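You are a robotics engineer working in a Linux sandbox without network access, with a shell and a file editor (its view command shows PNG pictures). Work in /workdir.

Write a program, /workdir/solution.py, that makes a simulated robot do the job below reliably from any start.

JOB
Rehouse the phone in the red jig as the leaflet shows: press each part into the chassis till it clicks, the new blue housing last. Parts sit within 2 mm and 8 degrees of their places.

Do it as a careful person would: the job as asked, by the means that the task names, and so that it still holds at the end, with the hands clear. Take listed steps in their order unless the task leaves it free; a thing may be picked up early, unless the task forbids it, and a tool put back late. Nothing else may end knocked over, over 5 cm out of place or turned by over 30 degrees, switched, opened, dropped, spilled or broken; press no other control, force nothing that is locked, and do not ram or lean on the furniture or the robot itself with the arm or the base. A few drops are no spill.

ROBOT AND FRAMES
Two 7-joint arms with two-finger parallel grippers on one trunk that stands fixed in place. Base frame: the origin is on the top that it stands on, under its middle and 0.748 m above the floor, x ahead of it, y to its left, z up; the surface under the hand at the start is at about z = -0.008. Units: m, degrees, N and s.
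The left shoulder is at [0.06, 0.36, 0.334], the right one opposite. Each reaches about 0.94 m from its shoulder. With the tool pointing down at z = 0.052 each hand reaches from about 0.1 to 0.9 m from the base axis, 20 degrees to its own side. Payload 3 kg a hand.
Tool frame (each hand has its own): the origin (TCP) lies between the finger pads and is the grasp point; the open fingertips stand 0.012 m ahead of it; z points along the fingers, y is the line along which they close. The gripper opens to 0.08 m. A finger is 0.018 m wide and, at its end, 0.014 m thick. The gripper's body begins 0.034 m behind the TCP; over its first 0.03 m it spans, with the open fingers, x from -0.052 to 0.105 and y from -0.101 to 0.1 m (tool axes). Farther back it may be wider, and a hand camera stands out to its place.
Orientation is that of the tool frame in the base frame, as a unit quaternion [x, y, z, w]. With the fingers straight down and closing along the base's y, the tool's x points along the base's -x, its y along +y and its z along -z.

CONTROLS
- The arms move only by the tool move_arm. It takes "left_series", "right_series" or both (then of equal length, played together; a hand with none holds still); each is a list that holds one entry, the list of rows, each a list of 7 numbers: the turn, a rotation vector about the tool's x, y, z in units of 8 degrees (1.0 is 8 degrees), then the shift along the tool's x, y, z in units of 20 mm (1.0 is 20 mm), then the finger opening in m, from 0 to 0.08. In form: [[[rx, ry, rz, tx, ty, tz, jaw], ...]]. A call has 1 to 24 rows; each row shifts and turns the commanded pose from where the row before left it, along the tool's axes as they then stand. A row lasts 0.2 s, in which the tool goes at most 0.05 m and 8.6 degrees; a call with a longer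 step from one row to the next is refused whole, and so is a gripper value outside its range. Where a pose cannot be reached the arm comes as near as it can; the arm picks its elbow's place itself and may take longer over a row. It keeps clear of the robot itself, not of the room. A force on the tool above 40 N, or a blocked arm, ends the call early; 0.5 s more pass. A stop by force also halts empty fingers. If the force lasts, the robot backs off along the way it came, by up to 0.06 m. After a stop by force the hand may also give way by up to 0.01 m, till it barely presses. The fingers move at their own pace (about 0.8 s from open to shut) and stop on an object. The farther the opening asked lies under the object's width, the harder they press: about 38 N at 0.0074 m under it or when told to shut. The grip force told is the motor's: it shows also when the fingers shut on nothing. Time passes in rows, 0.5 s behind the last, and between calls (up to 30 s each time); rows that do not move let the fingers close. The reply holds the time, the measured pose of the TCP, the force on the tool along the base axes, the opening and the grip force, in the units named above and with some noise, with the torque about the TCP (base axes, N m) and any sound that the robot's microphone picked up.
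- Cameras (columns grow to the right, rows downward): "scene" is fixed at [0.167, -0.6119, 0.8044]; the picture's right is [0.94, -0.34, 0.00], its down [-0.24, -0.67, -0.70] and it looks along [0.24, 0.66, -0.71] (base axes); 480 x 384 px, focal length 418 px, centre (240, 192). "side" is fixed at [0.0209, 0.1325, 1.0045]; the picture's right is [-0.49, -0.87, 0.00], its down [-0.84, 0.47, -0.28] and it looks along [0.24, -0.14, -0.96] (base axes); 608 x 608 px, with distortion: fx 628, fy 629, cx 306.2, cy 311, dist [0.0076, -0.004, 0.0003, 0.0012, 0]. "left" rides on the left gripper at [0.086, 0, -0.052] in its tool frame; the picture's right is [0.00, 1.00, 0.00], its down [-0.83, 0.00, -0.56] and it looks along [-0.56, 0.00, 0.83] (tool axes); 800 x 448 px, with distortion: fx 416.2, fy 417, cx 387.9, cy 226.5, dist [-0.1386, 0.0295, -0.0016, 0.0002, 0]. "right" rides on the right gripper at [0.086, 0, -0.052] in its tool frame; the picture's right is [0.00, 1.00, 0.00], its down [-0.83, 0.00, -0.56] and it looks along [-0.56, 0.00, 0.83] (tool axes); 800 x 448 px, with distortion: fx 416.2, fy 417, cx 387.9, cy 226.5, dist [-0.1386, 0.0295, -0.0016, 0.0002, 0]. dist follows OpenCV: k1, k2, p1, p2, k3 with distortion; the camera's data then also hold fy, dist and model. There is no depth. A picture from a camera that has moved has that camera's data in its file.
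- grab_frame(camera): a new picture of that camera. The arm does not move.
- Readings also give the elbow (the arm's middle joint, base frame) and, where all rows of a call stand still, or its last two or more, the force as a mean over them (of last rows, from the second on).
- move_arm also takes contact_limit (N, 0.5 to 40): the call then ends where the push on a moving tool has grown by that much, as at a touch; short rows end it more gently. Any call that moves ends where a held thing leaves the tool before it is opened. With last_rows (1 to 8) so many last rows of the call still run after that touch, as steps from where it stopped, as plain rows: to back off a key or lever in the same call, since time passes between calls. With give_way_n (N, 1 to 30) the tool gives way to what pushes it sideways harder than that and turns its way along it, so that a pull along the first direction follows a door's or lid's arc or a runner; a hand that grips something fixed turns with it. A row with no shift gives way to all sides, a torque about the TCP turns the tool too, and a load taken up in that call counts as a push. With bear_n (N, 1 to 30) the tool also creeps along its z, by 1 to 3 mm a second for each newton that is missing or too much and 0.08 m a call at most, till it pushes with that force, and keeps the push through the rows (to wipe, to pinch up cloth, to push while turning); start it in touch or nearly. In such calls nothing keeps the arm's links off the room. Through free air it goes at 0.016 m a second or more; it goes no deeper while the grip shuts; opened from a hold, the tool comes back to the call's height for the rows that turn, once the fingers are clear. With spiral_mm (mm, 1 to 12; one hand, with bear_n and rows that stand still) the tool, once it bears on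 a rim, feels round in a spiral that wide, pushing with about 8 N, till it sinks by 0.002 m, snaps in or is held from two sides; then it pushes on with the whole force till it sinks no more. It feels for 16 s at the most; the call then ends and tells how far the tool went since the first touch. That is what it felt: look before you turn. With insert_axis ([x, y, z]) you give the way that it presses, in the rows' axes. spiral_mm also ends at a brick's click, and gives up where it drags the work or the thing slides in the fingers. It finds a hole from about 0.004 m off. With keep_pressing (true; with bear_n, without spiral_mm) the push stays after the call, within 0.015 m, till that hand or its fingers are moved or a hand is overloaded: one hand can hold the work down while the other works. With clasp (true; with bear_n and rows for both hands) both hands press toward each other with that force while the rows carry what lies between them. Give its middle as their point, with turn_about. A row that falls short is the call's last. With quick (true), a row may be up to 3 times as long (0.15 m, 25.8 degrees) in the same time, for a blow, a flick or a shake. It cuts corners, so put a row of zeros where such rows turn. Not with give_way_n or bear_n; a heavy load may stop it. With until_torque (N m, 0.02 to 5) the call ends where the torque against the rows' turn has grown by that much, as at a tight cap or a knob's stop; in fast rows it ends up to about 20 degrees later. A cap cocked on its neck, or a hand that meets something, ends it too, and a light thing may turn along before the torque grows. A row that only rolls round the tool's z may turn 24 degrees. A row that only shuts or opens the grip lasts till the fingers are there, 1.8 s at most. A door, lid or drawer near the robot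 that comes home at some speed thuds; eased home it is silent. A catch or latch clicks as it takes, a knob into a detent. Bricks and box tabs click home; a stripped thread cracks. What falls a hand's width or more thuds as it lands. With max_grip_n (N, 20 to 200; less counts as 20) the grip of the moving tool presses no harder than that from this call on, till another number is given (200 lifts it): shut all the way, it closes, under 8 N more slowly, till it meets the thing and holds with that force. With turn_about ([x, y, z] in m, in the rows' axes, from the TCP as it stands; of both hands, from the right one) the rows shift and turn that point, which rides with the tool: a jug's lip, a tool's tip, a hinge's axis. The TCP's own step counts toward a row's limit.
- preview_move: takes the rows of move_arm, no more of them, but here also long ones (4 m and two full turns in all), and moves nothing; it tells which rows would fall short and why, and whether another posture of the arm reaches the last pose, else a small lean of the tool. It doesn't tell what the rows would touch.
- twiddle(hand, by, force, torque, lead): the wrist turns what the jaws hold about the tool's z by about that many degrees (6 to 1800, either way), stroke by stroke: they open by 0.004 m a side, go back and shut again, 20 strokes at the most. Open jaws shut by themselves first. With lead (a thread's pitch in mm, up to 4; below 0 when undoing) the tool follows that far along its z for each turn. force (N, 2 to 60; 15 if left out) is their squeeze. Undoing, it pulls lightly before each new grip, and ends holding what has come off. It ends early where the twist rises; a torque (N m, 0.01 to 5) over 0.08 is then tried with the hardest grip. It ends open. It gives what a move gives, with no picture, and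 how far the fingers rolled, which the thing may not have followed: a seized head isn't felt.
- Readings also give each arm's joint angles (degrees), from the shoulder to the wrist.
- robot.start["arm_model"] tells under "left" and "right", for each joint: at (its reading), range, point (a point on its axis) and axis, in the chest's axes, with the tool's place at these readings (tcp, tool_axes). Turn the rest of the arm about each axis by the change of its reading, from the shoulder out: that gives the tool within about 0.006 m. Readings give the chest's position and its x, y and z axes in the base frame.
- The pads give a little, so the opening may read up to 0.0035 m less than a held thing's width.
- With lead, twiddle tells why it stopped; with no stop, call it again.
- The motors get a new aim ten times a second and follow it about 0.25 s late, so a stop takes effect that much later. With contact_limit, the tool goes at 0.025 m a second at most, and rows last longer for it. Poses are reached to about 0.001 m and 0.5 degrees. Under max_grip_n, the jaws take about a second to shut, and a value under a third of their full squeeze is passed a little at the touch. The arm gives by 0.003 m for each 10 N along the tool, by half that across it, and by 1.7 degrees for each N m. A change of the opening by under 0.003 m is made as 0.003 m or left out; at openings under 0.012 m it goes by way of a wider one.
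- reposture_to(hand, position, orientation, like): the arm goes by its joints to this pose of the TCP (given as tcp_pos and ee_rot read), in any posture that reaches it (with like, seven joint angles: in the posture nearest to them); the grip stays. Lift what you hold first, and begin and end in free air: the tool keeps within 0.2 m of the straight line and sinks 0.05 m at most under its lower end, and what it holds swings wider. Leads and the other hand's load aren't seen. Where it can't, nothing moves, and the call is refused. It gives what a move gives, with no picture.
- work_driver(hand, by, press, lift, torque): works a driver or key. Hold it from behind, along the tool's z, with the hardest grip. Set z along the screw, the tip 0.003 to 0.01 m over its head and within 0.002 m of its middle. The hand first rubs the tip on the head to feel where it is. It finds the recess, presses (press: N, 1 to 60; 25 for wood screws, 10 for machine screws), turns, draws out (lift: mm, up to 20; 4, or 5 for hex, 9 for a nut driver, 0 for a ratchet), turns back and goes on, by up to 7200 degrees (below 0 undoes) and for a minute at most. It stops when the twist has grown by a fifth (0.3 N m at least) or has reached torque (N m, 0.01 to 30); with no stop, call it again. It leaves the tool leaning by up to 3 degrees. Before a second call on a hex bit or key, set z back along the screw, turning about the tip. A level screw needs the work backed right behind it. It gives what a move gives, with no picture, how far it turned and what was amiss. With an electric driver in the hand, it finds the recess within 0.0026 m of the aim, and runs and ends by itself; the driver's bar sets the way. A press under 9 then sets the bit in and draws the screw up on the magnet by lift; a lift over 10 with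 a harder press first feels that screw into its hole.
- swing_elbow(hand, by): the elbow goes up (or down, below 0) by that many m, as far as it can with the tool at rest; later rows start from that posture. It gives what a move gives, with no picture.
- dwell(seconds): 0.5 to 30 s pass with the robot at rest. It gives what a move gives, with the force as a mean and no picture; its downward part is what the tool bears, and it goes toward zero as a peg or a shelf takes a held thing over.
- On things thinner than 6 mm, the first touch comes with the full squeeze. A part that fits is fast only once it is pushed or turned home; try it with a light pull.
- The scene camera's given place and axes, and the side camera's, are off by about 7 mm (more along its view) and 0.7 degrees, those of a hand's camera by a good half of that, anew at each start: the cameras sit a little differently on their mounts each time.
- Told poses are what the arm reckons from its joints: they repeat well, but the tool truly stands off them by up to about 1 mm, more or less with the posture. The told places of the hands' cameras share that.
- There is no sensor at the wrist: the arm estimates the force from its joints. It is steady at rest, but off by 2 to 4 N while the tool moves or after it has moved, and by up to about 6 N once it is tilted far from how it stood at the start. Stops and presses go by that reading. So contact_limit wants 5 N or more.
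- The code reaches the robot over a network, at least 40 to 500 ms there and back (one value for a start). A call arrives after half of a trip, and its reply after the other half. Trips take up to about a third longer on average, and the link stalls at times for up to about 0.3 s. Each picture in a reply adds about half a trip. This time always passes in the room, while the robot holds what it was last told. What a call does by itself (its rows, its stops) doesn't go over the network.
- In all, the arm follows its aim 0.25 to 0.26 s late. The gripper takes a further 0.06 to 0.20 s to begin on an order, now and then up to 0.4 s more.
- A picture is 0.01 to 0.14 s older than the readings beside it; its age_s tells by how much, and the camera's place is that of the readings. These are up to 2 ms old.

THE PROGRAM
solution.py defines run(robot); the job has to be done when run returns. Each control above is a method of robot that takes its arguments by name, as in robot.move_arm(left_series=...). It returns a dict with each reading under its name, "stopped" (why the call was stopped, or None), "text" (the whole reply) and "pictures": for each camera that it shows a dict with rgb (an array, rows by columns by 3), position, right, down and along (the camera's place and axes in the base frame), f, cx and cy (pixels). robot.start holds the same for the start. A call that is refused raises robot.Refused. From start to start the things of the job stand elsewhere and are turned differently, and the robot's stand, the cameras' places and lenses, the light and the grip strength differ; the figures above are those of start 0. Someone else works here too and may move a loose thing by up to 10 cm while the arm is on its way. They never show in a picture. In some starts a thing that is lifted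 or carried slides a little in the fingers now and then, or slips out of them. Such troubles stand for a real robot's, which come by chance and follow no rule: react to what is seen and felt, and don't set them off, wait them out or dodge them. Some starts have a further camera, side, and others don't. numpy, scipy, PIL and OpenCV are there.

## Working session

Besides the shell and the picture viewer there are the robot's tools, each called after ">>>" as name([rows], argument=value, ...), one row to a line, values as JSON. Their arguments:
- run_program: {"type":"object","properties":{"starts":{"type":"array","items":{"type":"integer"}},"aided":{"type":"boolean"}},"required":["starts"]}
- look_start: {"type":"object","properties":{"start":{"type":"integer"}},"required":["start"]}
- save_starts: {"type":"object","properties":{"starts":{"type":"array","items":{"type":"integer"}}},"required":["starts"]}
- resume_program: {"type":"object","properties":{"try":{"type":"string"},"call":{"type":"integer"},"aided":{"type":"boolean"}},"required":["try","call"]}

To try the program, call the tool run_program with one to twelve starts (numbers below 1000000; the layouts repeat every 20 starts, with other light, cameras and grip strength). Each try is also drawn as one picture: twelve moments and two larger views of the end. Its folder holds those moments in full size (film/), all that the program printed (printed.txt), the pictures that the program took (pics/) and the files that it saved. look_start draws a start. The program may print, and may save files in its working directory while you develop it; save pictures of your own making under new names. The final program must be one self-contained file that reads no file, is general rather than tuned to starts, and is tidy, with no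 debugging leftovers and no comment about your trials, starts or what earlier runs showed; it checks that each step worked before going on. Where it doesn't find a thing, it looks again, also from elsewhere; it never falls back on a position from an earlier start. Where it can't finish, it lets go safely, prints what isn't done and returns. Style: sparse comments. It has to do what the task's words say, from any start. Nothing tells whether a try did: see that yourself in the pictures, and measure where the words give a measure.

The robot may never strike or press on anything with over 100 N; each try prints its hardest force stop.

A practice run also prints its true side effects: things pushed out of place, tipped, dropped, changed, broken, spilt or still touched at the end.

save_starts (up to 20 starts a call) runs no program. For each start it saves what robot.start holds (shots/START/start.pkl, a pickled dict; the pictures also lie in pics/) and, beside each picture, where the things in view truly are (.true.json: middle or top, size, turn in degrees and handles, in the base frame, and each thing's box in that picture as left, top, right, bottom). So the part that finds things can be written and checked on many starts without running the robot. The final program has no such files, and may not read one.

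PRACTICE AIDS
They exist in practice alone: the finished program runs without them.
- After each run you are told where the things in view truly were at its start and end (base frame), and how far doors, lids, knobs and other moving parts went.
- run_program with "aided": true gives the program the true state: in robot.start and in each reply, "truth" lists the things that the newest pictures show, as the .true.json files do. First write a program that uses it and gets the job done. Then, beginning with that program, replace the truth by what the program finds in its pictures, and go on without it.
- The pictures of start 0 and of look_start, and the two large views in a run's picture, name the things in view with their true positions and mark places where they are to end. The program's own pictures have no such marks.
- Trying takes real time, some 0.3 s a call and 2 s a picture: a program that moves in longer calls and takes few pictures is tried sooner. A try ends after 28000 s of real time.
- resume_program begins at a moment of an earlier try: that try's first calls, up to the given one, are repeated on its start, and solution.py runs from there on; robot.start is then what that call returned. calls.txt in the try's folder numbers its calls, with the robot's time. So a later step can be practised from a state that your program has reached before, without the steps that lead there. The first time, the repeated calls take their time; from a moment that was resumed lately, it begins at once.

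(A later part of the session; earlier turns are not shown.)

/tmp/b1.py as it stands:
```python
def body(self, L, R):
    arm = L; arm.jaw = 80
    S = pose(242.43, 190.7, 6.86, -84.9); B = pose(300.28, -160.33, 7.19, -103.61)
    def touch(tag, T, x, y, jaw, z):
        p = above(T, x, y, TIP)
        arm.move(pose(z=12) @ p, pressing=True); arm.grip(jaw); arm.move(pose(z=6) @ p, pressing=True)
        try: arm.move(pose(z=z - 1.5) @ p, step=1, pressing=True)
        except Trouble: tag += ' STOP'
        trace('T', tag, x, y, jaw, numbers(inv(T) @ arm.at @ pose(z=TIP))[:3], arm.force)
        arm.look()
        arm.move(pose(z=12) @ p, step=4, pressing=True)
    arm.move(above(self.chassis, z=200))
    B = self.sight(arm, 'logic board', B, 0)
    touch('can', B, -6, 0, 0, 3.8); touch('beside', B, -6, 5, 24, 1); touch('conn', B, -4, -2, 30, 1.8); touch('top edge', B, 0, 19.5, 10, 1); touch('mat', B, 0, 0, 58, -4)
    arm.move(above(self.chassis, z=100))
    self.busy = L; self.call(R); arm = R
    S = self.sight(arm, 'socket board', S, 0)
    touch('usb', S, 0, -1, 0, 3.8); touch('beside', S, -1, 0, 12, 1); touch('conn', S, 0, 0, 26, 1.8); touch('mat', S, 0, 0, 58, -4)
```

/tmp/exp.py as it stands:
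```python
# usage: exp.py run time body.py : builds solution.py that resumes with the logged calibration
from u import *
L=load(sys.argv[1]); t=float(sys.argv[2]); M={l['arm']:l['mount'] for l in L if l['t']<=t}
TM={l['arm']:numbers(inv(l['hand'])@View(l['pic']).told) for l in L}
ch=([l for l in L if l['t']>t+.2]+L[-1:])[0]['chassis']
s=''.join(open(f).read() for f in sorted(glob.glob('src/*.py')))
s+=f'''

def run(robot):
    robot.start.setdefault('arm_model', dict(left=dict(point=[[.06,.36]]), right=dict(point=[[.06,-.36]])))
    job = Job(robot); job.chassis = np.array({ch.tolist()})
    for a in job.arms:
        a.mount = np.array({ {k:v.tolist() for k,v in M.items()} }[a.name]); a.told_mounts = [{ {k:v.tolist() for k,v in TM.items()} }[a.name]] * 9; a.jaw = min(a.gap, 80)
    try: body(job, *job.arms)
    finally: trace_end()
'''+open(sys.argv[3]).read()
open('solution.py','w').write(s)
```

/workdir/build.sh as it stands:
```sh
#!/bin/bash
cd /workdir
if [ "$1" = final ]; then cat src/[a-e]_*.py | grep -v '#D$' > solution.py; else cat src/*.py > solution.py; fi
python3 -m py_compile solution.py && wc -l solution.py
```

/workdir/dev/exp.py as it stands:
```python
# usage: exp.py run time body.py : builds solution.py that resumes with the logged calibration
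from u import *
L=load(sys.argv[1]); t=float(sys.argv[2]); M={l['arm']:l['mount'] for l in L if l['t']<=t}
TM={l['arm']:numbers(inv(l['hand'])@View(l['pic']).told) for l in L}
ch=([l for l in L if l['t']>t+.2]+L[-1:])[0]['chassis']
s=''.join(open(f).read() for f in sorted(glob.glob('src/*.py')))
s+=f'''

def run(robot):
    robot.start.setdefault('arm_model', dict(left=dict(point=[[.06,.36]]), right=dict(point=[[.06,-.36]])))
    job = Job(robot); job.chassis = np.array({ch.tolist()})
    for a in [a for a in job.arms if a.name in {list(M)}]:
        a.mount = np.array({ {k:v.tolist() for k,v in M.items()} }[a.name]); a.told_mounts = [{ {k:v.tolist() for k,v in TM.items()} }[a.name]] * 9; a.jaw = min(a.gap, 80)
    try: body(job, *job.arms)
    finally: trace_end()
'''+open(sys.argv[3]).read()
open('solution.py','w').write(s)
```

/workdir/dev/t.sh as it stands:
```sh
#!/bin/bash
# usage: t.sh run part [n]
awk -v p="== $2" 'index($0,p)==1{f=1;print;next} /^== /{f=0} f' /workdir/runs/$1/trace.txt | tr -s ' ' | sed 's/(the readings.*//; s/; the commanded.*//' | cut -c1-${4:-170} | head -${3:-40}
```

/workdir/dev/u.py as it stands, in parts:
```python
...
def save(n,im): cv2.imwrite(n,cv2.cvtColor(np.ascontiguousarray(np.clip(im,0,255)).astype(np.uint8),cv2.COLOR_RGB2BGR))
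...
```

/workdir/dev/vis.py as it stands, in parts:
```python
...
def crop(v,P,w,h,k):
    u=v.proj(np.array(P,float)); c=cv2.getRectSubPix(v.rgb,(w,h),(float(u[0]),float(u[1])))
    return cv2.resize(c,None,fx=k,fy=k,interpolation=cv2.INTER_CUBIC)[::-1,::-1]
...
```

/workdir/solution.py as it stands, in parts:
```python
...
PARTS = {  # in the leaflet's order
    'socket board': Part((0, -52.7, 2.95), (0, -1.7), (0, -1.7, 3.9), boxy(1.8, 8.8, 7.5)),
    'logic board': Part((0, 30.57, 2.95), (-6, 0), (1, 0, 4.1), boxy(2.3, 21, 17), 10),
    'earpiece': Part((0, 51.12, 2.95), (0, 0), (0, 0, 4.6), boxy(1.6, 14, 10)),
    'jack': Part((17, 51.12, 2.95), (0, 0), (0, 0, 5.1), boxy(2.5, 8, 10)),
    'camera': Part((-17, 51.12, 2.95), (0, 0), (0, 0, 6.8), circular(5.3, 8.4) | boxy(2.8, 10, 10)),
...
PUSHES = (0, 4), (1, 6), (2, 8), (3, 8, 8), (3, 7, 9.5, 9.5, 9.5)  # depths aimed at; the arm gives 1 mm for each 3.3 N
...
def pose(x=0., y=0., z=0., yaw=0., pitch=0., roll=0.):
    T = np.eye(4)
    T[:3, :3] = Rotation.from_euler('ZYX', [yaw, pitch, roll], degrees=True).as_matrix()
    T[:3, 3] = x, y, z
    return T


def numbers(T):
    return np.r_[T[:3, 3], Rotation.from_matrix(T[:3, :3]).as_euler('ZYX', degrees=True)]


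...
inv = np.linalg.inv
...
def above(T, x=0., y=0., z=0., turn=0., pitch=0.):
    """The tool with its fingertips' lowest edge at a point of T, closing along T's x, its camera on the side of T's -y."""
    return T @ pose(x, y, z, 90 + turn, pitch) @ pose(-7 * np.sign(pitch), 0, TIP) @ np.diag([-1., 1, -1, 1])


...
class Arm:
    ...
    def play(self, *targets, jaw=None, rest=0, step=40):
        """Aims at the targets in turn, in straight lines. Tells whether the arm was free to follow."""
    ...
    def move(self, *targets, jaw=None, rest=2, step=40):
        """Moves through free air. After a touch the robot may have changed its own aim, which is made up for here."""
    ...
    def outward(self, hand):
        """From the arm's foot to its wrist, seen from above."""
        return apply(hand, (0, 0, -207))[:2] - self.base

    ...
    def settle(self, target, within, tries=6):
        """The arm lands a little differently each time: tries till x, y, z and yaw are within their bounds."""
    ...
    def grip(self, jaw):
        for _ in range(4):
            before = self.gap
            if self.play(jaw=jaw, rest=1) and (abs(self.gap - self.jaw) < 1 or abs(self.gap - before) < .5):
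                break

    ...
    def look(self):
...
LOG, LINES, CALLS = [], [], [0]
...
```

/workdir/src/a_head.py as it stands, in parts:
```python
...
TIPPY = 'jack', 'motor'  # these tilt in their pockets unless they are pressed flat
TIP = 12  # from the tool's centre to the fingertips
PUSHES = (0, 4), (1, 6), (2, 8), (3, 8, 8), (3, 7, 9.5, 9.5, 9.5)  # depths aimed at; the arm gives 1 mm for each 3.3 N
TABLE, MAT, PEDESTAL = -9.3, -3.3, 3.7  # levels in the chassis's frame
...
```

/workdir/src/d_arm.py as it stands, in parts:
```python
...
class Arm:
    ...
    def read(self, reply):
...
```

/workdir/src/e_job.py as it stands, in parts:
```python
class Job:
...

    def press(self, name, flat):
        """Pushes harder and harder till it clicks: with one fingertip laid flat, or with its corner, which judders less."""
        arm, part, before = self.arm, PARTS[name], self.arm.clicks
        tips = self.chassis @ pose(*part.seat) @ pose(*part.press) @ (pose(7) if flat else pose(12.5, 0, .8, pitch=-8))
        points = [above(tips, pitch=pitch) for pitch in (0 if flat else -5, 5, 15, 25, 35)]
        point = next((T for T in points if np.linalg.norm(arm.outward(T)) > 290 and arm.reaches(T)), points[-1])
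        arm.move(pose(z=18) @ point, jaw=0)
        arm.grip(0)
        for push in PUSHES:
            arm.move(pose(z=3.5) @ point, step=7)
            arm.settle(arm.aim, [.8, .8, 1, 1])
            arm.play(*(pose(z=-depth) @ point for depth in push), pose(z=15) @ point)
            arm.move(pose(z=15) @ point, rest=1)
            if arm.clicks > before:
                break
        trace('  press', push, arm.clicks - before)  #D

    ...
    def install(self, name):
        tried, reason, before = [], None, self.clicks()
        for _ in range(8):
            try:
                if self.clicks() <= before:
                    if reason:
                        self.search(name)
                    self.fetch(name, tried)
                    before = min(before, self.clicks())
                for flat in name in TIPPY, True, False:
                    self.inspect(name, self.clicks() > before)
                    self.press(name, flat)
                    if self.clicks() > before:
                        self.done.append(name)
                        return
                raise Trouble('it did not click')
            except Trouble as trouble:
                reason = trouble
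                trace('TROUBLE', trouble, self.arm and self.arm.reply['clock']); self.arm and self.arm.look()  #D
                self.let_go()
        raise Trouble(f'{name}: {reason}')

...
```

```bash
cd /workdir && cat dev/press.py; sed -n '170,192p' runs/050_start62/calls.txt | cut -c1-120; grep grab runs/050_start61/calls.txt | sed -n '30,37p'; ls runs/050_start62 runs/050_start62/pics | head -60 | tr '\n' ' '
```

```text
from u import *
import collections
exec(open('/workdir/src/d_arm.py').read())
rows=[]
for pat in sys.argv[1:]:
  for f in sorted(glob.glob(f'/workdir/runs/{pat}*')):
    L=pickle.load(open(f+'/log.pkl','rb'))
    for b in open(f+'/trace.txt').read().split('\n== ')[1:]:
        n=re.sub(r' [\d.]+$','',b.split('\n')[0]); 
        if 'TROUBLE' in b.replace('TROUBLE test drop','') or '  inspect' not in b: continue
        l=[l for l in L if l['tag'] in ('follow','inspect') and l['name']==n][-1]; ch=l['chassis']; base=np.array([60,360 if l['arm']=='left' else -360]); P=PARTS[n]
        p=next((p for p in (-5,5,15,25,35) if np.linalg.norm(apply(above(ch@pose(*P.seat),*P.press,pitch=p),(0,0,-207))[:2]-base)>290),35)
        F=[int(x) for x in re.findall(r'limit at (\d+)',b[b.index('  inspect'):])]
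        rows.append((n,p,l['arm'],max(F+[0])))
for key in (0,),(1,),(2,),(0,1):
    D=collections.defaultdict(list)
    for r in rows: D[tuple(r[k] for k in key)].append(r[3])
    print(' | '.join('%s %d/%d max %d'%(' '.join(str(x)[:6] for x in k),sum(x>0 for x in v),len(v),max(v)) for k,v in sorted(D.items())))
170 209.9 s grab_frame
171 210.1 s preview_move
172 211.5 s move_arm
173 212.3 s move_arm
174 213.9 s move_arm
175 215.2 s move_arm
176 216.2 s move_arm
177 217.8 s move_arm
178 218.9 s move_arm
179 219.9 s move_arm
180 221.4 s move_arm
181 222.6 s move_arm
182 223.6 s move_arm
183 225.0 s move_arm
184 226.3 s move_arm
185 227.3 s move_arm
186 228.7 s move_arm
187 230.5 s move_arm
188 231.5 s move_arm
189 233.4 s move_arm
190 233.5 s preview_move
191 235.1 s move_arm
192 235.2 s grab_frame
168 211.8 s grab_frame
171 215.6 s grab_frame
173 217.4 s grab_frame
187 231.8 s grab_frame
193 238.1 s grab_frame
213 261.4 s grab_frame
233 283.3 s grab_frame
236 287.5 s grab_frame
runs/050_start62: calls.txt film film.png log.pkl pics printed.txt solution.py trace.txt  runs/050_start62/pics: 000_left.json 000_left.png 000_right.json 000_right.png 000_scene.json 000_scene.png 000_side.json 000_side.png 009_left.json 009_left.png 012_left.json 012_left.png 015_left.json 015_left.png 018_left.json 018_left.png 020_left.json 020_left.png 023_left.json 023_left.png 040_right.json 040_right.png 043_right.json 043_right.png 045_right.json 045_right.png 049_right.json 049_right.png 051_right.json 051_right.png 062_right.json 062_right.png 073_right.json 073_right.png 085_right.json 085_right.png 088_right.json 088_right.png 090_right.json 090_right.png 100_right.json 100_right.png 109_right.json 109_right.png 133_right.json 133_right.png 136_right.json 136_right.png 138_right.json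 
```

```bash
cd /workdir && cat > /tmp/body.py <<'E'
def body(job, arm, other):
    name='jack'; part=PARTS[name]; before=arm.clicks
    tips = job.chassis @ pose(*part.seat) @ pose(*part.press) @ pose(OFF)
    point = above(tips, pitch=0)
    out = arm.outward(point); out = out/np.linalg.norm(out)
    arm.move(pose(z=18) @ point, jaw=0)
    arm.grip(0)
    for push in PUSHES:
        arm.move(pose(z=3.5) @ point, step=7)
        arm.settle(arm.aim, [.8, .8, 1, 1])
        arm.play(*(pose(*-K*depth*out, -depth) @ point for depth in push), pose(z=15) @ point)
        arm.move(pose(z=15) @ point, rest=1)
        print(push, arm.clicks-before, [l for l in LINES if '>>' in l][-1:] )
        if arm.clicks > before:
            break
E
(cat /tmp/body.py; echo "OFF=7; K=.18") > /tmp/b1.py; (cd /workdir; PYTHONPATH=dev python3 dev/exp.py 050_start62 210.2 /tmp/b1.py); tail -3 solution.py
```

```text
    if not m: return t[:100]
    why = 'B' if 'body' in m[2] else 'O' if 'other arm' in m[2] else 'j' + ''.join(re.findall(r'\d', m[2].split('(')[0])) if 'joint' in m[2] else 'S' if 'itself' in m[2] else m[2]
    return '%s%s:%d%s' % (''.join('eglhtuvwxyz'[min(n - int(r), 10)] for r in m[1].split(',')), why, float(m[3]) * 1000, '' if 'another posture' in t else '!')Traceback (most recent call last):
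  File "/workdir/dev/exp.py", line 2, in <module>
    from u import *
  File "/workdir/dev/u.py", line 2, in <module>
    exec(''.join(open(f).read() for f in sorted(glob.glob('/workdir/src/[a-c]_*.py'))))
    ~~~~^^^^^^^^^^^^^^^^^^^^^^^^^^^^^^^^^^^^^^^^^^^^^^^^^^^^^^^^^^^^^^^^^^^^^^^^^^^^^^^
  File "<string>", line 8, in <module>
ModuleNotFoundError: No module named 'cv2'
```

>>> resume_program(try="050_start62", call=170)

```text
start 62: the program ran to its end; ended at 227 s after 10 calls; force stops 0; side effects: none; picture: runs/051_start62/film.png
truly, at the start (base frame, m): blue logic board middle [0.306, -0.059, 0.005], turned -80.0 degrees; green socket board middle [0.167, 0.231, 0.005], turned -90.0 degrees; square camera middle [0.277, 0.252, 0.007], turned -92.0 degrees; gold earpiece middle [0.276, 0.202, 0.006], turned -94.0 degrees; white headphone jack middle [0.274, 0.152, 0.006], turned -89.0 degrees; round vibration motor middle [0.222, 0.254, 0.005], turned -91.0 degrees; long loudspeaker middle [0.221, 0.204, 0.006], turned -93.0 degrees; orange link strip middle [0.191, 0.151, 0.005], turned -95.0 degrees; black board shield middle [0.248, -0.073, 0.006], turned -75.0 degrees; small phone battery middle [0.18, -0.089, 0.006], turned -77.0 degrees; new blue housing middle [0.262, -0.166, 0.008], turned -79.0 degrees; blue charging board middle [0.352, 0.367, 0.033], turned -88.0 degrees; phone leaflet middle [0.537, 0.08, 0.123], turned -71.0 degrees; white sleeve middle [0.379, 0.504, 0.02], turned -88.0 degrees; silver torch lens middle [0.294, 0.367, 0.008], turned -88.0 degrees; power bank leaflet middle [0.542, 0.681, 0.123], turned -88.0 degrees
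truly, at the end (base frame, m): blue logic board middle [0.31, 0.058, 0.005], turned -88.0 degrees; green socket board middle [0.227, 0.055, 0.005], turned -88.0 degrees; square camera middle [0.277, 0.252, 0.007], turned -92.0 degrees; gold earpiece middle [0.33, 0.058, 0.005], turned -88.0 degrees; white headphone jack middle [0.331, 0.041, 0.007], turned -88.0 degrees; round vibration motor middle [0.222, 0.254, 0.005], turned -91.0 degrees; long loudspeaker middle [0.221, 0.204, 0.006], turned -93.0 degrees; orange link strip middle [0.191, 0.151, 0.005], turned -95.0 degrees; black board shield middle [0.248, -0.073, 0.006], turned -75.0 degrees; small phone battery middle [0.18, -0.089, 0.006], turned -77.0 degrees; new blue housing middle [0.262, -0.166, 0.008], turned -79.0 degrees; green cell middle [0.195, 0.796, 0.031], turned 100.0 degrees; green cell middle [0.244, 0.798, 0.031], turned 147.0 degrees; power bank base middle [0.283, 0.672, 0.017], turned -88.0 degrees; green cell middle [0.293, 0.8, 0.031], turned -166.0 degrees; green cell middle [0.243, 0.847, 0.031], turned -41.0 degrees
Stopped (the red jig is not to be seen). Not in place: socket board, logic board, earpiece, jack, camera, motor, loudspeaker, link strip, battery, shield, housing
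```

```bash
cd /workdir && python3 dev/exp.py 050_start62 210.2 /tmp/b1.py; tail -3 solution.py
```

```text
        if arm.clicks > before:
            break
OFF=7; K=.18
```

>>> resume_program(try="050_start62", call=170)

```text
start 62: the program ran to its end; ended at 231 s after 17 calls; force stops 0; side effects: none; picture: runs/052_start62/film.png
truly, at the start (base frame, m): blue logic board middle [0.306, -0.059, 0.005], turned -80.0 degrees; green socket board middle [0.167, 0.231, 0.005], turned -90.0 degrees; square camera middle [0.277, 0.252, 0.007], turned -92.0 degrees; gold earpiece middle [0.276, 0.202, 0.006], turned -94.0 degrees; white headphone jack middle [0.274, 0.152, 0.006], turned -89.0 degrees; round vibration motor middle [0.222, 0.254, 0.005], turned -91.0 degrees; long loudspeaker middle [0.221, 0.204, 0.006], turned -93.0 degrees; orange link strip middle [0.191, 0.151, 0.005], turned -95.0 degrees; black board shield middle [0.248, -0.073, 0.006], turned -75.0 degrees; small phone battery middle [0.18, -0.089, 0.006], turned -77.0 degrees; new blue housing middle [0.262, -0.166, 0.008], turned -79.0 degrees; blue charging board middle [0.352, 0.367, 0.033], turned -88.0 degrees; phone leaflet middle [0.537, 0.08, 0.123], turned -71.0 degrees; white sleeve middle [0.379, 0.504, 0.02], turned -88.0 degrees; silver torch lens middle [0.294, 0.367, 0.008], turned -88.0 degrees; power bank leaflet middle [0.542, 0.681, 0.123], turned -88.0 degrees
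truly, at the end (base frame, m): blue logic board middle [0.309, 0.058, 0.005], turned -88.0 degrees; green socket board middle [0.226, 0.055, 0.005], turned -88.0 degrees; square camera middle [0.277, 0.252, 0.007], turned -92.0 degrees; gold earpiece middle [0.33, 0.058, 0.005], turned -88.0 degrees; white headphone jack middle [0.33, 0.041, 0.005], turned -88.0 degrees; round vibration motor middle [0.222, 0.254, 0.005], turned -91.0 degrees; long loudspeaker middle [0.221, 0.204, 0.006], turned -93.0 degrees; orange link strip middle [0.191, 0.151, 0.005], turned -95.0 degrees; black board shield middle [0.248, -0.073, 0.006], turned -75.0 degrees; small phone battery middle [0.18, -0.089, 0.006], turned -77.0 degrees; new blue housing middle [0.262, -0.166, 0.008], turned -79.0 degrees; stripped phone chassis middle [0.279, 0.057, 0.003], turned -88.0 degrees; large parts mat middle [0.251, -0.121, 0.001], turned -77.0 degrees; phone leaflet middle [0.537, 0.08, 0.123], turned -71.0 degrees; small parts mat middle [0.221, 0.204, -0.003], turned -92.0 degrees; blue port bung middle [0.254, 0.343, 0.008], turned -88.0 degrees
(0, 4) 0 ["   >> 209.9 ['taken'] [-1.2  0.5  1.1]"]
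(1, 6) 0 ["   >> 209.9 ['taken'] [-1.2  0.5  1.1]"]
(2, 8) 0 ["   >> 209.9 ['taken'] [-1.2  0.5  1.1]"]
(3, 8, 8) 0 ["   >> 209.9 ['taken'] [-1.2  0.5  1.1]"]
(3, 7, 9.5, 9.5, 9.5) 1 ["   >> 230.2 ['heard: snap'] [ 0.2  0.3 -2. ]"]
```

```bash
cd /workdir && cat > /tmp/body2.py <<'E'
def body(job, arm, other):
    name='jack'; part=PARTS[name]; before=arm.clicks
    tips = job.chassis @ pose(*part.seat) @ pose(*part.press) @ pose(*OFF)
    point = above(tips, pitch=PITCH)
    arm.move(pose(z=18) @ point, jaw=0)
    arm.grip(0)
    arm.move(pose(z=3.5) @ point, step=7)
    arm.settle(arm.aim, [.8, .8, 1, 1])
    arm.look()
    for depth in 0,2,3,4,5,6,7,8,9:
        arm.play(pose(z=-depth) @ point, rest=2)
        print(depth, arm.clicks-before, arm.force, numbers(inv(point)@arm.at))
        if depth in (2,5): arm.look()
        if arm.clicks > before:
            break
    arm.play(pose(z=15) @ point, rest=1)
E
(cat /tmp/body2.py; echo "OFF=(7,0); PITCH=0") > /tmp/b1.py; python3 dev/exp.py 050_start62 210.2 /tmp/b1.py; tail -1 solution.py; for s in 124 99 66; do dev/t.sh 050_start$s jack 30 130 | grep -E 'choose|sight|inspect'; done
```

```text
OFF=(7,0); PITCH=0
 choose right 0 pitch 0 [0. 0. 2.5] 0.1 crowd 0.0 0.0 after 0 []
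 sight [ 155.41 116.77 9.98 -100.1 ] 0.82 z over jig 3.78
 inspect [ 0.37 0.59 0. -1.95] 0.91
 choose right 0 pitch 36 [-0. -5.7 6.6] 4.7 crowd 0.0 0.1 after 0 []
 sight [ 274.87 -295.56 12.8 -86.72] 0.96 z over jig 3.82
 inspect [-0.15 -0.09 0. -0.1 ] 0.85
 choose left 0 pitch 0 [0. 0. 2.5] 0.1 crowd 0.0 0.0 after 0 []
 sight [342.12 38.65 6.63 -88.35] 0.83 z over jig 3.49
 inspect [-0.16 0.06 0. -0.23] 0.98
```

>>> resume_program(try="050_start62", call=170)

```text
start 62: the program ran to its end; ended at 226 s after 16 calls; force stops 0; side effects: none; picture: runs/053_start62/film.png
truly, at the start (base frame, m): blue logic board middle [0.306, -0.059, 0.005], turned -80.0 degrees; green socket board middle [0.167, 0.231, 0.005], turned -90.0 degrees; square camera middle [0.277, 0.252, 0.007], turned -92.0 degrees; gold earpiece middle [0.276, 0.202, 0.006], turned -94.0 degrees; white headphone jack middle [0.274, 0.152, 0.006], turned -89.0 degrees; round vibration motor middle [0.222, 0.254, 0.005], turned -91.0 degrees; long loudspeaker middle [0.221, 0.204, 0.006], turned -93.0 degrees; orange link strip middle [0.191, 0.151, 0.005], turned -95.0 degrees; black board shield middle [0.248, -0.073, 0.006], turned -75.0 degrees; small phone battery middle [0.18, -0.089, 0.006], turned -77.0 degrees; new blue housing middle [0.262, -0.166, 0.008], turned -79.0 degrees; blue charging board middle [0.352, 0.367, 0.033], turned -88.0 degrees; phone leaflet middle [0.537, 0.08, 0.123], turned -71.0 degrees; white sleeve middle [0.379, 0.504, 0.02], turned -88.0 degrees; silver torch lens middle [0.294, 0.367, 0.008], turned -88.0 degrees; power bank leaflet middle [0.542, 0.681, 0.123], turned -88.0 degrees
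truly, at the end (base frame, m): blue logic board middle [0.31, 0.058, 0.005], turned -88.0 degrees; green socket board middle [0.227, 0.055, 0.005], turned -88.0 degrees; square camera middle [0.277, 0.252, 0.007], turned -92.0 degrees; gold earpiece middle [0.33, 0.058, 0.005], turned -88.0 degrees; white headphone jack middle [0.33, 0.041, 0.007], turned -88.0 degrees; round vibration motor middle [0.222, 0.254, 0.005], turned -91.0 degrees; long loudspeaker middle [0.221, 0.204, 0.006], turned -93.0 degrees; orange link strip middle [0.191, 0.151, 0.005], turned -95.0 degrees; black board shield middle [0.248, -0.073, 0.006], turned -75.0 degrees; small phone battery middle [0.18, -0.089, 0.006], turned -77.0 degrees; new blue housing middle [0.262, -0.166, 0.008], turned -79.0 degrees; stripped phone chassis middle [0.279, 0.057, 0.003], turned -88.0 degrees; large parts mat middle [0.251, -0.121, 0.001], turned -77.0 degrees; phone leaflet middle [0.537, 0.08, 0.123], turned -71.0 degrees; small parts mat middle [0.221, 0.204, -0.003], turned -92.0 degrees; blue port bung middle [0.254, 0.343, 0.008], turned -88.0 degrees
0 0 [0.6 0.1 0.9] [-0.13 -0.05 -1.21 -0.42  0.23 -0.12]
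2 0 [ 0.2 -1.1  5.3] [-0.64  0.23 -0.91 -0.42  0.22 -0.23]
3 0 [-0.2 -0.4  7.5] [-0.64  0.13 -0.61 -0.42  0.11 -0.35]
4 0 [-0.1 -2.6  8.6] [-0.64  0.13 -0.61 -0.42  0.22 -0.23]
5 0 [-0.8 -3.4 11.1] [-0.84  0.13 -0.41 -0.42  0.22 -0.23]
6 0 [ 0.3 -3.5 13. ] [-1.54  0.2  -0.31 -0.42  0.11 -0.35]
7 0 [ 0.8 -1.1 14.3] [-1.44  0.11 -0.11 -0.42 -0.01 -0.46]
8 0 [ 0.3 -2.  16.6] [-1.64  0.2   0.19 -0.42 -0.01 -0.57]
9 0 [ 0.1 -2.6 17.4] [-1.64  0.2   0.19 -0.42 -0.01 -0.57]
```

```bash
cd /workdir && sed -n '/def press/,/def install/p' src_old3/e_job.py; for p in jack shield logic housing; do echo "== $p"; for r in runs/037_* runs/034_*; do dev/t.sh $(basename $r) $p 60 150 | grep -E '^ press' | tr '\n' ' '; done | cut -c1-1500; echo; done
```

```text
    def press(self, name):
        """Presses harder and harder till it clicks, then home. The shut fingers lean a little: flat on flat they judder."""
        arm, part, before = self.arm, PARTS[name], self.arm.clicks
        points = [above(self.chassis @ pose(*part.seat), *part.press, pitch=pitch) for pitch in (-5, 5, 15, 25, 35)]
        point = next((T for T in points if np.linalg.norm(arm.outward(T)) > 290 and arm.reaches(T)), points[-1])
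        arm.move(pose(z=18) @ point, pose(z=5) @ point, jaw=0)
        arm.grip(0)
        free = arm.play(pose(z=-.5) @ point, step=1.2)
        log = [(arm.at[2, 3] - point[2, 3], arm.force[2])]  #D
        for _ in range(20):
            clicked = arm.clicks > before
            if arm.force[2] > (22 if clicked else 33) or arm.at[2, 3] < point[2, 3] - 2 or clicked and not free:
                break
            free = arm.play(pose(z=-1.8 if arm.force[2] < 22 else -1) @ arm.aim, step=1)
            log.append((arm.at[2, 3] - point[2, 3], arm.force[2]))  #D
            if clicked and arm.force[2] > 12:
                break
        trace('  press', ' '.join('/'.join('%.1f' % v for v in l) for l in log), arm.clicks - before)  #D
        arm.play(pose(z=3) @ point, step=3)
        arm.move(pose(z=15) @ point, step=8)

    def seat(self, name, grip):
        held = self.carry(name, grip, self.pick(name, grip))
        before = self.arm.clicks
        self.lay(name, held)
        for _ in range(3):
            self.inspect(name)
            self.press(name)
            if self.arm.clicks > before:
                return
        raise Trouble('it did not click')

    def install(self, name):
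== jack
 press 1.4/6.6 0.4/10.6 0.3/16.7 1  press 1.4/3.9 1.1/9.2 0.9/11.4 0.0/15.4 -0.1/20.0 1  press 1.8/5.6 1.6/10.6 1.4/16.4 1.4/18.7 1.3/24.1 1.0/26.7 1.0/29.4 0.9/32.2 0.5/4.2 1  press 1.5/3.2 1.4/5.7 1.1/10.0 0.7/15.7 0.6/18.4 0.0/22.0 -0.1/24.1 1  press 1.3/3.3 0.5/9.0 0.4/13.9 1  press 1.3/5.9 1.1/11.5 0.9/17.0 0.8/19.9 0.6/25.4 0.5/28.3 0.5/31.1 -0.6/30.6 1  press 1.5/6.3 1.3/11.8 1.2/14.6 1.0/19.8 0.8/25.1 0.8/27.6 0.7/30.2 0.7/33.1 0  press 1.6/5.0 1.3/9.9 1.2/12.4 1.0/17.9 0.9/20.7 0.1/24.6 1  press 1.2/7.6 1.0/13.6 0.9/16.8 0.7/21.7 -0.4/24.5 1  press 1.2/9.3 0.3/9.4 0.1/15.9 1  press 1.0/6.1 0.8/8.8 0.6/14.5 0.5/17.7 -0.3/20.3 -0.3/26.3 1  press 1.7/3.7 1.3/9.9 1.1/12.8 0.8/18.6 0.1/22.7 1  press 0.5/16.4 0.7/0.4 1  press 1.4/5.9 1.3/8.8 1.1/14.4 1.0/20.1 0.9/22.9 0.9/25.6 0.8/28.0 0.7/30.7 0.7/33.5 0  press 1.6/6.0 1.5/8.8 1.3/14.9 1.1/19.7 0.9/22.3 -0.3/22.8 1  press 1.8/4.0 1.5/10.1 0.3/9.7 0.2/16.1 1  press 1.4/6.6 1.2/11.5 1.0/14.5 0.8/20.2 0.7/25.1 0.7/25.7 0.6/28.6 -0.0/31.4 1  press 1.4/7.1 1.3/9.7 1.1/15.4 1.0/19.7 0.7/2.2 1  press 1.5/4.9 1.3/10.7 1.2/15.6 1.1/18.6 1.0/23.9 1.0/26.6 1.1/29.2 1.1/31.9 -0.2/31.4 1  press 1.4/6.1 1.3/9.1 1.2/13.2 1.1/18.2 1.0/20.8 0.9/25.8 1.0/28.4 1.0/31.0 0.9/33.4 0  press 1.4/5.8 1.2/10.9 1.0/17.2 -0.2/17.8 -0.3/23.3 1 

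== shield
 press 1.3/5.7 1.1/10.5 1.0/13.5 -0.2/19.0 -0.3/21.9 1  press 1.2/5.4 1.1/7.6 0.8/12.9 -0.2/16.6 -0.2/19.1 1  press 1.3/3.3 1.0/8.8 0.8/13.7 0.0/14.3 -0.1/19.3 1  press 1.4/7.2 1.2/11.1 0.0/16.0 -0.1/21.4 1  press 1.4/5.0 1.3/8.9 1.0/14.5 0.9/17.2 -0.2/20.6 -0.3/26.0 1  press 1.2/5.2 0.9/11.3 0.8/14.0 -0.2/17.2 -0.4/23.4 1  press 1.5/5.0 1.2/11.0 -0.1/16.7 -0.1/17.1 1  press 1.3/7.4 0.9/13.9 0.8/16.6 -0.5/21.1 -0.6/26.6 1  press 1.2/1.7 0.9/7.3 0.8/10.2 0.5/14.7 -0.3/17.8 -0.4/21.1 1  press 1.2/6.2 0.8/10.4 -0.1/15.2 -0.2/20.2 1  press 1.4/2.1 1.1/7.7 1.0/10.3 0.9/15.5 0.8/18.1 -0.3/22.8 1  press 1.3/6.8 1.0/11.6 0.9/15.1 0.1/18.2 -0.1/23.5 1  press 1.2/5.3 1.1/8.4 0.8/13.0 0.5/18.1 -0.2/18.6 -0.3/23.9 1  press 1.2/6.3 1.1/9.6 0.1/13.9 -0.0/16.9 1  press 1.4/5.2 1.0/10.7 0.0/11.5 -0.2/16.3 1  press 1.3/5.6 1.1/10.8 0.9/14.9 0.0/16.1 -0.2/20.8 1  press 1.4/4.9 1.1/10.2 0.5/13.2 0.0/15.3 -0.2/20.9 1  press 1.3/6.6 1.1/9.2 0.7/14.8 -0.2/14.0 -0.4/20.1 1  press 1.0/4.9 0.8/7.5 -0.4/10.7 -0.6/16.2 1  press 1.2/6.8 1.0/10.6 -0.1/14.5 -0.3/20.4 1 

== logic
 press 1.4/6.8 1.0/12.3 0.0/15.4 0.0/18.9 1  press 1.4/5.0 1.2/11.8 0.7/13.9 -0.1/18.2 -0.1/24.3 1  press 1.3/4.5 1.1/10.8 1.0/12.7 0.1/16.3 0.0/21.0 1  press 1.6/4.5 1.4/9.1 1.2/14.2 1.1/16.7 -0.2/20.3 -0.2/25.5 1  press 1.7/6.0 1.5/11.7 1.2/-0.7 1  press 1.0/5.6 0.8/10.6 0.7/13.4 0.2/1.7 1  press 1.1/3.7 1.0/6.5 0.8/11.6 0.2/1.8 1  press 1.2/7.7 0.9/13.9 0.2/4.0 1  press 1.4/2.4 1.2/7.5 1.0/12.7 -0.5/12.7 -0.7/19.0 1  press 1.5/0.6 1.0/13.5 0.4/5.2 1  press 1.1/5.5 1.0/8.7 0.7/14.0 -0.4/16.7 -0.5/20.9 1  press 1.5/4.5 1.3/8.6 0.5/-0.2 1  press 1.5/6.7 1.2/12.3 0.4/8.4 1  press 1.5/5.3 1.4/8.6 1.1/15.0 -0.2/18.7 0.2/2.4 1  press 1.3/4.7 1.2/7.5 0.0/16.1 -0.2/17.4 1  press 1.4/7.4 1.1/12.8 0.5/5.8 1  press 1.5/6.6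 1.4/9.4 1.2/15.0 0.6/24.5 1  press 1.5/6.0 1.3/11.3 1.2/14.0 -0.0/9.8 1  press 1.3/5.2 1.1/9.5 0.2/14.2 0.1/3.5 1  press 0.8/7.9 0.7/11.5 -0.0/13.7 -0.1/20.6 1 

== housing
 press 1.6/5.2 1.3/11.0 1.2/14.6 0.2/18.6 0.1/24.4 1  press 1.5/1.9 1.3/7.0 1.1/12.5 1.2/15.4 0.0/19.2 -0.1/25.7 1  press 1.5/7.7 1.3/13.4 1.1/19.2 1.0/21.3 0.3/2.6 1  press 1.7/10.4 1.5/17.1 1.3/20.9 0.1/23.6 1  press 1.6/5.5 1.4/10.9 1.2/16.3 1.3/18.5 0.1/23.3 1  press 1.4/4.7 1.3/8.4 1.1/14.7 0.7/21.2 0.2/2.2 1  press 1.6/10.0 1.4/12.9 1.2/19.2 0.1/22.1 1  press 1.3/7.3 1.0/14.6 0.9/18.0 -0.1/22.0 -0.2/25.1 1  press 1.5/10.9 0.6/11.6 0.4/20.0 1  press 1.4/6.6 1.3/9.2 1.2/14.5 1.0/17.6 0.2/20.5 0.2/26.2 1  press 1.7/10.3 1.5/16.3 1.3/21.7 0.3/23.5 1  press 1.6/5.0 1.4/8.9 1.2/14.1 1.0/20.0 -0.0/19.9 -0.1/25.6 1  press 1.7/5.6 1.5/11.6 1.4/14.5 1.1/21.8 0.2/24.8 1  press 1.6/4.8 1.5/8.1 1.3/13.6 1.1/18.4 -0.1/21.3 -0.1/25.2 1  press 1.7/8.0 1.6/10.5 1.4/15.9 1.1/17.6 0.2/21.5 0.1/27.1 1  press 1.4/7.1 1.1/12.7 1.0/15.6 0.3/19.5 0.2/24.7 1  press 1.5/3.4 1.3/9.3 1.1/15.0 1.0/18.6 -0.1/23.2 1  press 1.2/5.3 1.1/8.8 0.9/13.9 0.7/18.5 0.6/20.7 -0.4/24.6 1  press 1.3/7.0 1.1/12.9 0.9/19.7 0.8/22.0 0.5/3.8 1 
```

```bash
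cd /workdir && sed -i 's/out = arm.outward(point); out = out\/np.linalg.norm(out)/out = -(point[:2,:2] @ DIR)/' /tmp/body.py && (cat /tmp/body.py; echo "OFF=7; K=.22; DIR=(1,0)") > /tmp/b1.py; python3 dev/exp.py 050_start62 210.2 /tmp/b1.py; tail -1 solution.py; ls runs/053_start62/pics; python3 - <<'E'
import glob
from PIL import Image
fs=sorted(glob.glob('/workdir/runs/053_start62/pics/*right.png'))[-3:]
ims=[Image.open(f).crop((290,250,490,400)).resize((600,450),Image.LANCZOS) for f in fs]
o=Image.new('RGB',(1800,450))
for i,m in enumerate(ims): o.paste(m,(600*i,0))
o.save('/workdir/v/jack.png')
E
```

```text
OFF=7; K=.22; DIR=(1,0)
200_right.json
200_right.png
204_right.json
204_right.png
207_right.json
207_right.png
211_right.json
211_right.png
```

View /workdir/v/jack.png

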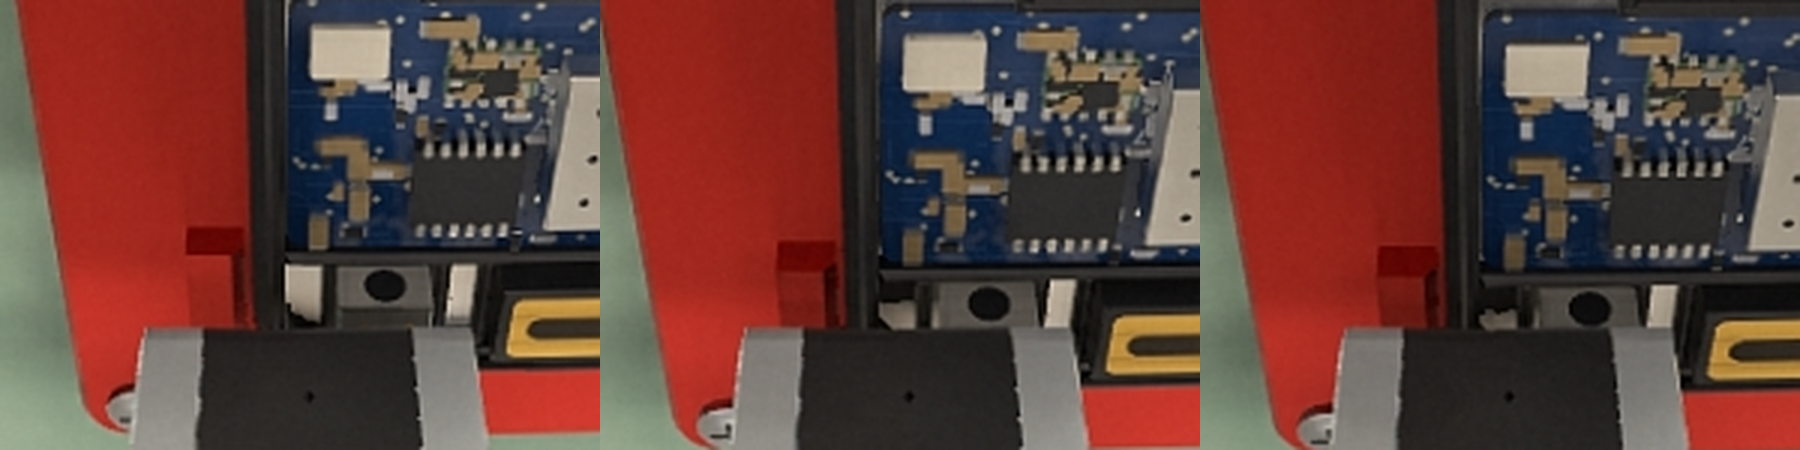

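>>> resume_program(try="050_start62", call=170)

```text
start 62: the program ran to its end; ended at 227 s after 14 calls; force stops 0; side effects: none; picture: runs/054_start62/film.png
truly, at the start (base frame, m): blue logic board middle [0.306, -0.059, 0.005], turned -80.0 degrees; green socket board middle [0.167, 0.231, 0.005], turned -90.0 degrees; square camera middle [0.277, 0.252, 0.007], turned -92.0 degrees; gold earpiece middle [0.276, 0.202, 0.006], turned -94.0 degrees; white headphone jack middle [0.274, 0.152, 0.006], turned -89.0 degrees; round vibration motor middle [0.222, 0.254, 0.005], turned -91.0 degrees; long loudspeaker middle [0.221, 0.204, 0.006], turned -93.0 degrees; orange link strip middle [0.191, 0.151, 0.005], turned -95.0 degrees; black board shield middle [0.248, -0.073, 0.006], turned -75.0 degrees; small phone battery middle [0.18, -0.089, 0.006], turned -77.0 degrees; new blue housing middle [0.262, -0.166, 0.008], turned -79.0 degrees; blue charging board middle [0.352, 0.367, 0.033], turned -88.0 degrees; phone leaflet middle [0.537, 0.08, 0.123], turned -71.0 degrees; white sleeve middle [0.379, 0.504, 0.02], turned -88.0 degrees; silver torch lens middle [0.294, 0.367, 0.008], turned -88.0 degrees; power bank leaflet middle [0.542, 0.681, 0.123], turned -88.0 degrees
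truly, at the end (base frame, m): blue logic board middle [0.309, 0.058, 0.005], turned -88.0 degrees; green socket board middle [0.226, 0.055, 0.005], turned -88.0 degrees; square camera middle [0.277, 0.252, 0.007], turned -92.0 degrees; gold earpiece middle [0.33, 0.058, 0.005], turned -88.0 degrees; white headphone jack middle [0.33, 0.041, 0.005], turned -90.0 degrees; round vibration motor middle [0.222, 0.254, 0.005], turned -91.0 degrees; long loudspeaker middle [0.221, 0.204, 0.006], turned -93.0 degrees; orange link strip middle [0.191, 0.151, 0.005], turned -95.0 degrees; black board shield middle [0.248, -0.073, 0.006], turned -75.0 degrees; small phone battery middle [0.18, -0.089, 0.006], turned -77.0 degrees; new blue housing middle [0.262, -0.166, 0.008], turned -79.0 degrees; stripped phone chassis middle [0.279, 0.057, 0.003], turned -88.0 degrees; large parts mat middle [0.251, -0.121, 0.001], turned -77.0 degrees; phone leaflet middle [0.537, 0.08, 0.123], turned -71.0 degrees; small parts mat middle [0.221, 0.204, -0.003], turned -92.0 degrees; blue port bung middle [0.254, 0.343, 0.008], turned -88.0 degrees
(0, 4) 0 ["   >> 209.9 ['taken'] [-1.2  0.5  1.1]"]
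(1, 6) 0 ["   >> 209.9 ['taken'] [-1.2  0.5  1.1]"]
(2, 8) 0 ["   >> 209.9 ['taken'] [-1.2  0.5  1.1]"]
(3, 8, 8) 1 ["   >> 226.2 ['heard: snap'] [ 0.9  0.1 -2.9]"]
```

```bash
cd /workdir && (cat /tmp/body.py; echo "OFF=4.7; K=0; DIR=(1,0)") > /tmp/b1.py; python3 dev/exp.py 050_start62 210.2 /tmp/b1.py; tail -1 solution.py; for r in runs/04[0-9]_* runs/03[89]_*; do echo "$r: $(grep -c . $r/printed.txt) $(sed -n '/^def body/,$p' $r/solution.py | grep -o -E "jack|motor|logic board|housing|shield" | sort -u | tr '\n' ' ')"; done
```

```text
OFF=4.7; K=0; DIR=(1,0)
runs/040_start79: 5 
runs/041_start62: 7 logic board 
runs/042_start62: 8 logic board 
runs/043_start62: 14 logic board 
runs/044_start62: 9 logic board 
runs/045_start79: 7 logic board 
runs/046_start79: 1 
runs/047_start61: 1 
runs/047_start62: 1 
runs/047_start74: 1 
runs/047_start79: 1 
runs/048_start62: 12 logic board 
runs/049_start62: 10 logic board 
runs/038_start79: 9 motor 
runs/039_start79: 7 motor 
```

>>> resume_program(try="050_start62", call=170)

```text
start 62: the program ran to its end; ended at 228 s after 16 calls; force stops 1, the hardest at 40 N; side effects: none; picture: runs/055_start62/film.png
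truly, at the start (base frame, m): blue logic board middle [0.306, -0.059, 0.005], turned -80.0 degrees; green socket board middle [0.167, 0.231, 0.005], turned -90.0 degrees; square camera middle [0.277, 0.252, 0.007], turned -92.0 degrees; gold earpiece middle [0.276, 0.202, 0.006], turned -94.0 degrees; white headphone jack middle [0.274, 0.152, 0.006], turned -89.0 degrees; round vibration motor middle [0.222, 0.254, 0.005], turned -91.0 degrees; long loudspeaker middle [0.221, 0.204, 0.006], turned -93.0 degrees; orange link strip middle [0.191, 0.151, 0.005], turned -95.0 degrees; black board shield middle [0.248, -0.073, 0.006], turned -75.0 degrees; small phone battery middle [0.18, -0.089, 0.006], turned -77.0 degrees; new blue housing middle [0.262, -0.166, 0.008], turned -79.0 degrees; blue charging board middle [0.352, 0.367, 0.033], turned -88.0 degrees; phone leaflet middle [0.537, 0.08, 0.123], turned -71.0 degrees; white sleeve middle [0.379, 0.504, 0.02], turned -88.0 degrees; silver torch lens middle [0.294, 0.367, 0.008], turned -88.0 degrees; power bank leaflet middle [0.542, 0.681, 0.123], turned -88.0 degrees
truly, at the end (base frame, m): blue logic board middle [0.31, 0.058, 0.005], turned -88.0 degrees; green socket board middle [0.227, 0.055, 0.005], turned -88.0 degrees; square camera middle [0.277, 0.252, 0.007], turned -92.0 degrees; gold earpiece middle [0.33, 0.058, 0.005], turned -88.0 degrees; white headphone jack middle [0.331, 0.041, 0.005], turned -88.0 degrees; round vibration motor middle [0.222, 0.254, 0.005], turned -91.0 degrees; long loudspeaker middle [0.221, 0.204, 0.006], turned -93.0 degrees; orange link strip middle [0.191, 0.151, 0.005], turned -95.0 degrees; black board shield middle [0.248, -0.073, 0.006], turned -75.0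 degrees; small phone battery middle [0.18, -0.089, 0.006], turned -77.0 degrees; new blue housing middle [0.262, -0.166, 0.008], turned -79.0 degrees; stripped phone chassis middle [0.279, 0.057, 0.003], turned -88.0 degrees; large parts mat middle [0.251, -0.121, 0.001], turned -77.0 degrees; phone leaflet middle [0.537, 0.08, 0.123], turned -71.0 degrees; small parts mat middle [0.221, 0.204, -0.003], turned -92.0 degrees; blue port bung middle [0.254, 0.343, 0.008], turned -88.0 degrees
(0, 4) 0 ["   >> 209.9 ['taken'] [-1.2  0.5  1.1]"]
(1, 6) 0 ["   >> 218.4 ['stopped in row 3 (right hand): the force on the tool passed its limit at 40 N (the readings are from after the stop); the commanded pose is now the measured one'] [ 1.   1.4 -2.5]"]
(2, 8) 0 ["   >> 218.4 ['stopped in row 3 (right hand): the force on the tool passed its limit at 40 N (the readings are from after the stop); the commanded pose is now the measured one'] [ 1.   1.4 -2.5]"]
(3, 8, 8) 1 ["   >> 227.4 ['heard: snap'] [ 1.5  0.2 -1.9]"]
```

```bash
cd /workdir && (cat /tmp/body.py; echo "OFF=11; K=0; DIR=(1,0)") > /tmp/b1.py; python3 dev/exp.py 050_start62 210.2 /tmp/b1.py; tail -1 solution.py
```

```text
OFF=11; K=0; DIR=(1,0)
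```

>>> resume_program(try="050_start62", call=170)

```text
start 62: the program ran to its end; ended at 232 s after 17 calls; force stops 0; side effects: none; picture: runs/056_start62/film.png
truly, at the start (base frame, m): blue logic board middle [0.306, -0.059, 0.005], turned -80.0 degrees; green socket board middle [0.167, 0.231, 0.005], turned -90.0 degrees; square camera middle [0.277, 0.252, 0.007], turned -92.0 degrees; gold earpiece middle [0.276, 0.202, 0.006], turned -94.0 degrees; white headphone jack middle [0.274, 0.152, 0.006], turned -89.0 degrees; round vibration motor middle [0.222, 0.254, 0.005], turned -91.0 degrees; long loudspeaker middle [0.221, 0.204, 0.006], turned -93.0 degrees; orange link strip middle [0.191, 0.151, 0.005], turned -95.0 degrees; black board shield middle [0.248, -0.073, 0.006], turned -75.0 degrees; small phone battery middle [0.18, -0.089, 0.006], turned -77.0 degrees; new blue housing middle [0.262, -0.166, 0.008], turned -79.0 degrees; blue charging board middle [0.352, 0.367, 0.033], turned -88.0 degrees; phone leaflet middle [0.537, 0.08, 0.123], turned -71.0 degrees; white sleeve middle [0.379, 0.504, 0.02], turned -88.0 degrees; silver torch lens middle [0.294, 0.367, 0.008], turned -88.0 degrees; power bank leaflet middle [0.542, 0.681, 0.123], turned -88.0 degrees
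truly, at the end (base frame, m): blue logic board middle [0.309, 0.057, 0.005], turned -88.0 degrees; green socket board middle [0.226, 0.055, 0.005], turned -88.0 degrees; square camera middle [0.277, 0.252, 0.007], turned -92.0 degrees; gold earpiece middle [0.33, 0.058, 0.005], turned -89.0 degrees; white headphone jack middle [0.33, 0.041, 0.005], turned -89.0 degrees; round vibration motor middle [0.222, 0.254, 0.005], turned -91.0 degrees; long loudspeaker middle [0.221, 0.204, 0.006], turned -93.0 degrees; orange link strip middle [0.191, 0.151, 0.005], turned -95.0 degrees; black board shield middle [0.248, -0.073, 0.006], turned -75.0 degrees; small phone battery middle [0.18, -0.089, 0.006], turned -77.0 degrees; new blue housing middle [0.262, -0.166, 0.008], turned -79.0 degrees; stripped phone chassis middle [0.279, 0.056, 0.003], turned -88.0 degrees; large parts mat middle [0.251, -0.121, 0.001], turned -77.0 degrees; phone leaflet middle [0.537, 0.08, 0.123], turned -71.0 degrees; small parts mat middle [0.221, 0.204, -0.003], turned -92.0 degrees; white sleeve middle [0.379, 0.504, 0.02], turned -88.0 degrees
(0, 4) 0 ["   >> 209.9 ['taken'] [-1.2  0.5  1.1]"]
(1, 6) 0 ["   >> 209.9 ['taken'] [-1.2  0.5  1.1]"]
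(2, 8) 0 ["   >> 209.9 ['taken'] [-1.2  0.5  1.1]"]
(3, 8, 8) 0 ["   >> 209.9 ['taken'] [-1.2  0.5  1.1]"]
(3, 7, 9.5, 9.5, 9.5) 1 ["   >> 230.6 ['heard: snap'] [ 0.2  0.3 -1.8]"]
```

```bash
cd /workdir && python3 - <<'E'
p='/workdir/src/e_job.py'; s=open(p).read()
def sub(a,b):
    global s
    assert s.count(a)==1,a
    s=s.replace(a,b)
sub("def press(self, name, flat):","def press(self, name, flat, vigour=1):")
sub("pose(z=-depth) @ point for depth in push","pose(z=-depth * vigour) @ point for depth in push")
sub("for flat in name in TIPPY, True, False:","for flat, vigour in (name in TIPPY, 1), (name in TIPPY, 1.15), (name not in TIPPY, 1.25):")
sub("self.press(name, flat)","self.press(name, flat, vigour)")
open(p,'w').write(s)
p='/workdir/src/a_head.py'; s=open(p).read()
sub("# depths aimed at; the arm gives 1 mm for each 3.3 N","# depths aimed at; the arm gives about 1 mm for 3 N")
open(p,'w').write(s)
E
./build.sh; python3 dev/mock.py 1 2>&1 | tail -3
```

```text
1108 solution.py
not run: fetch 2 self.swivel(name, grip)
not run: install 2 raise Trouble('it did not click')
not run: work 1 self.press(other, other in TIPPY)
```

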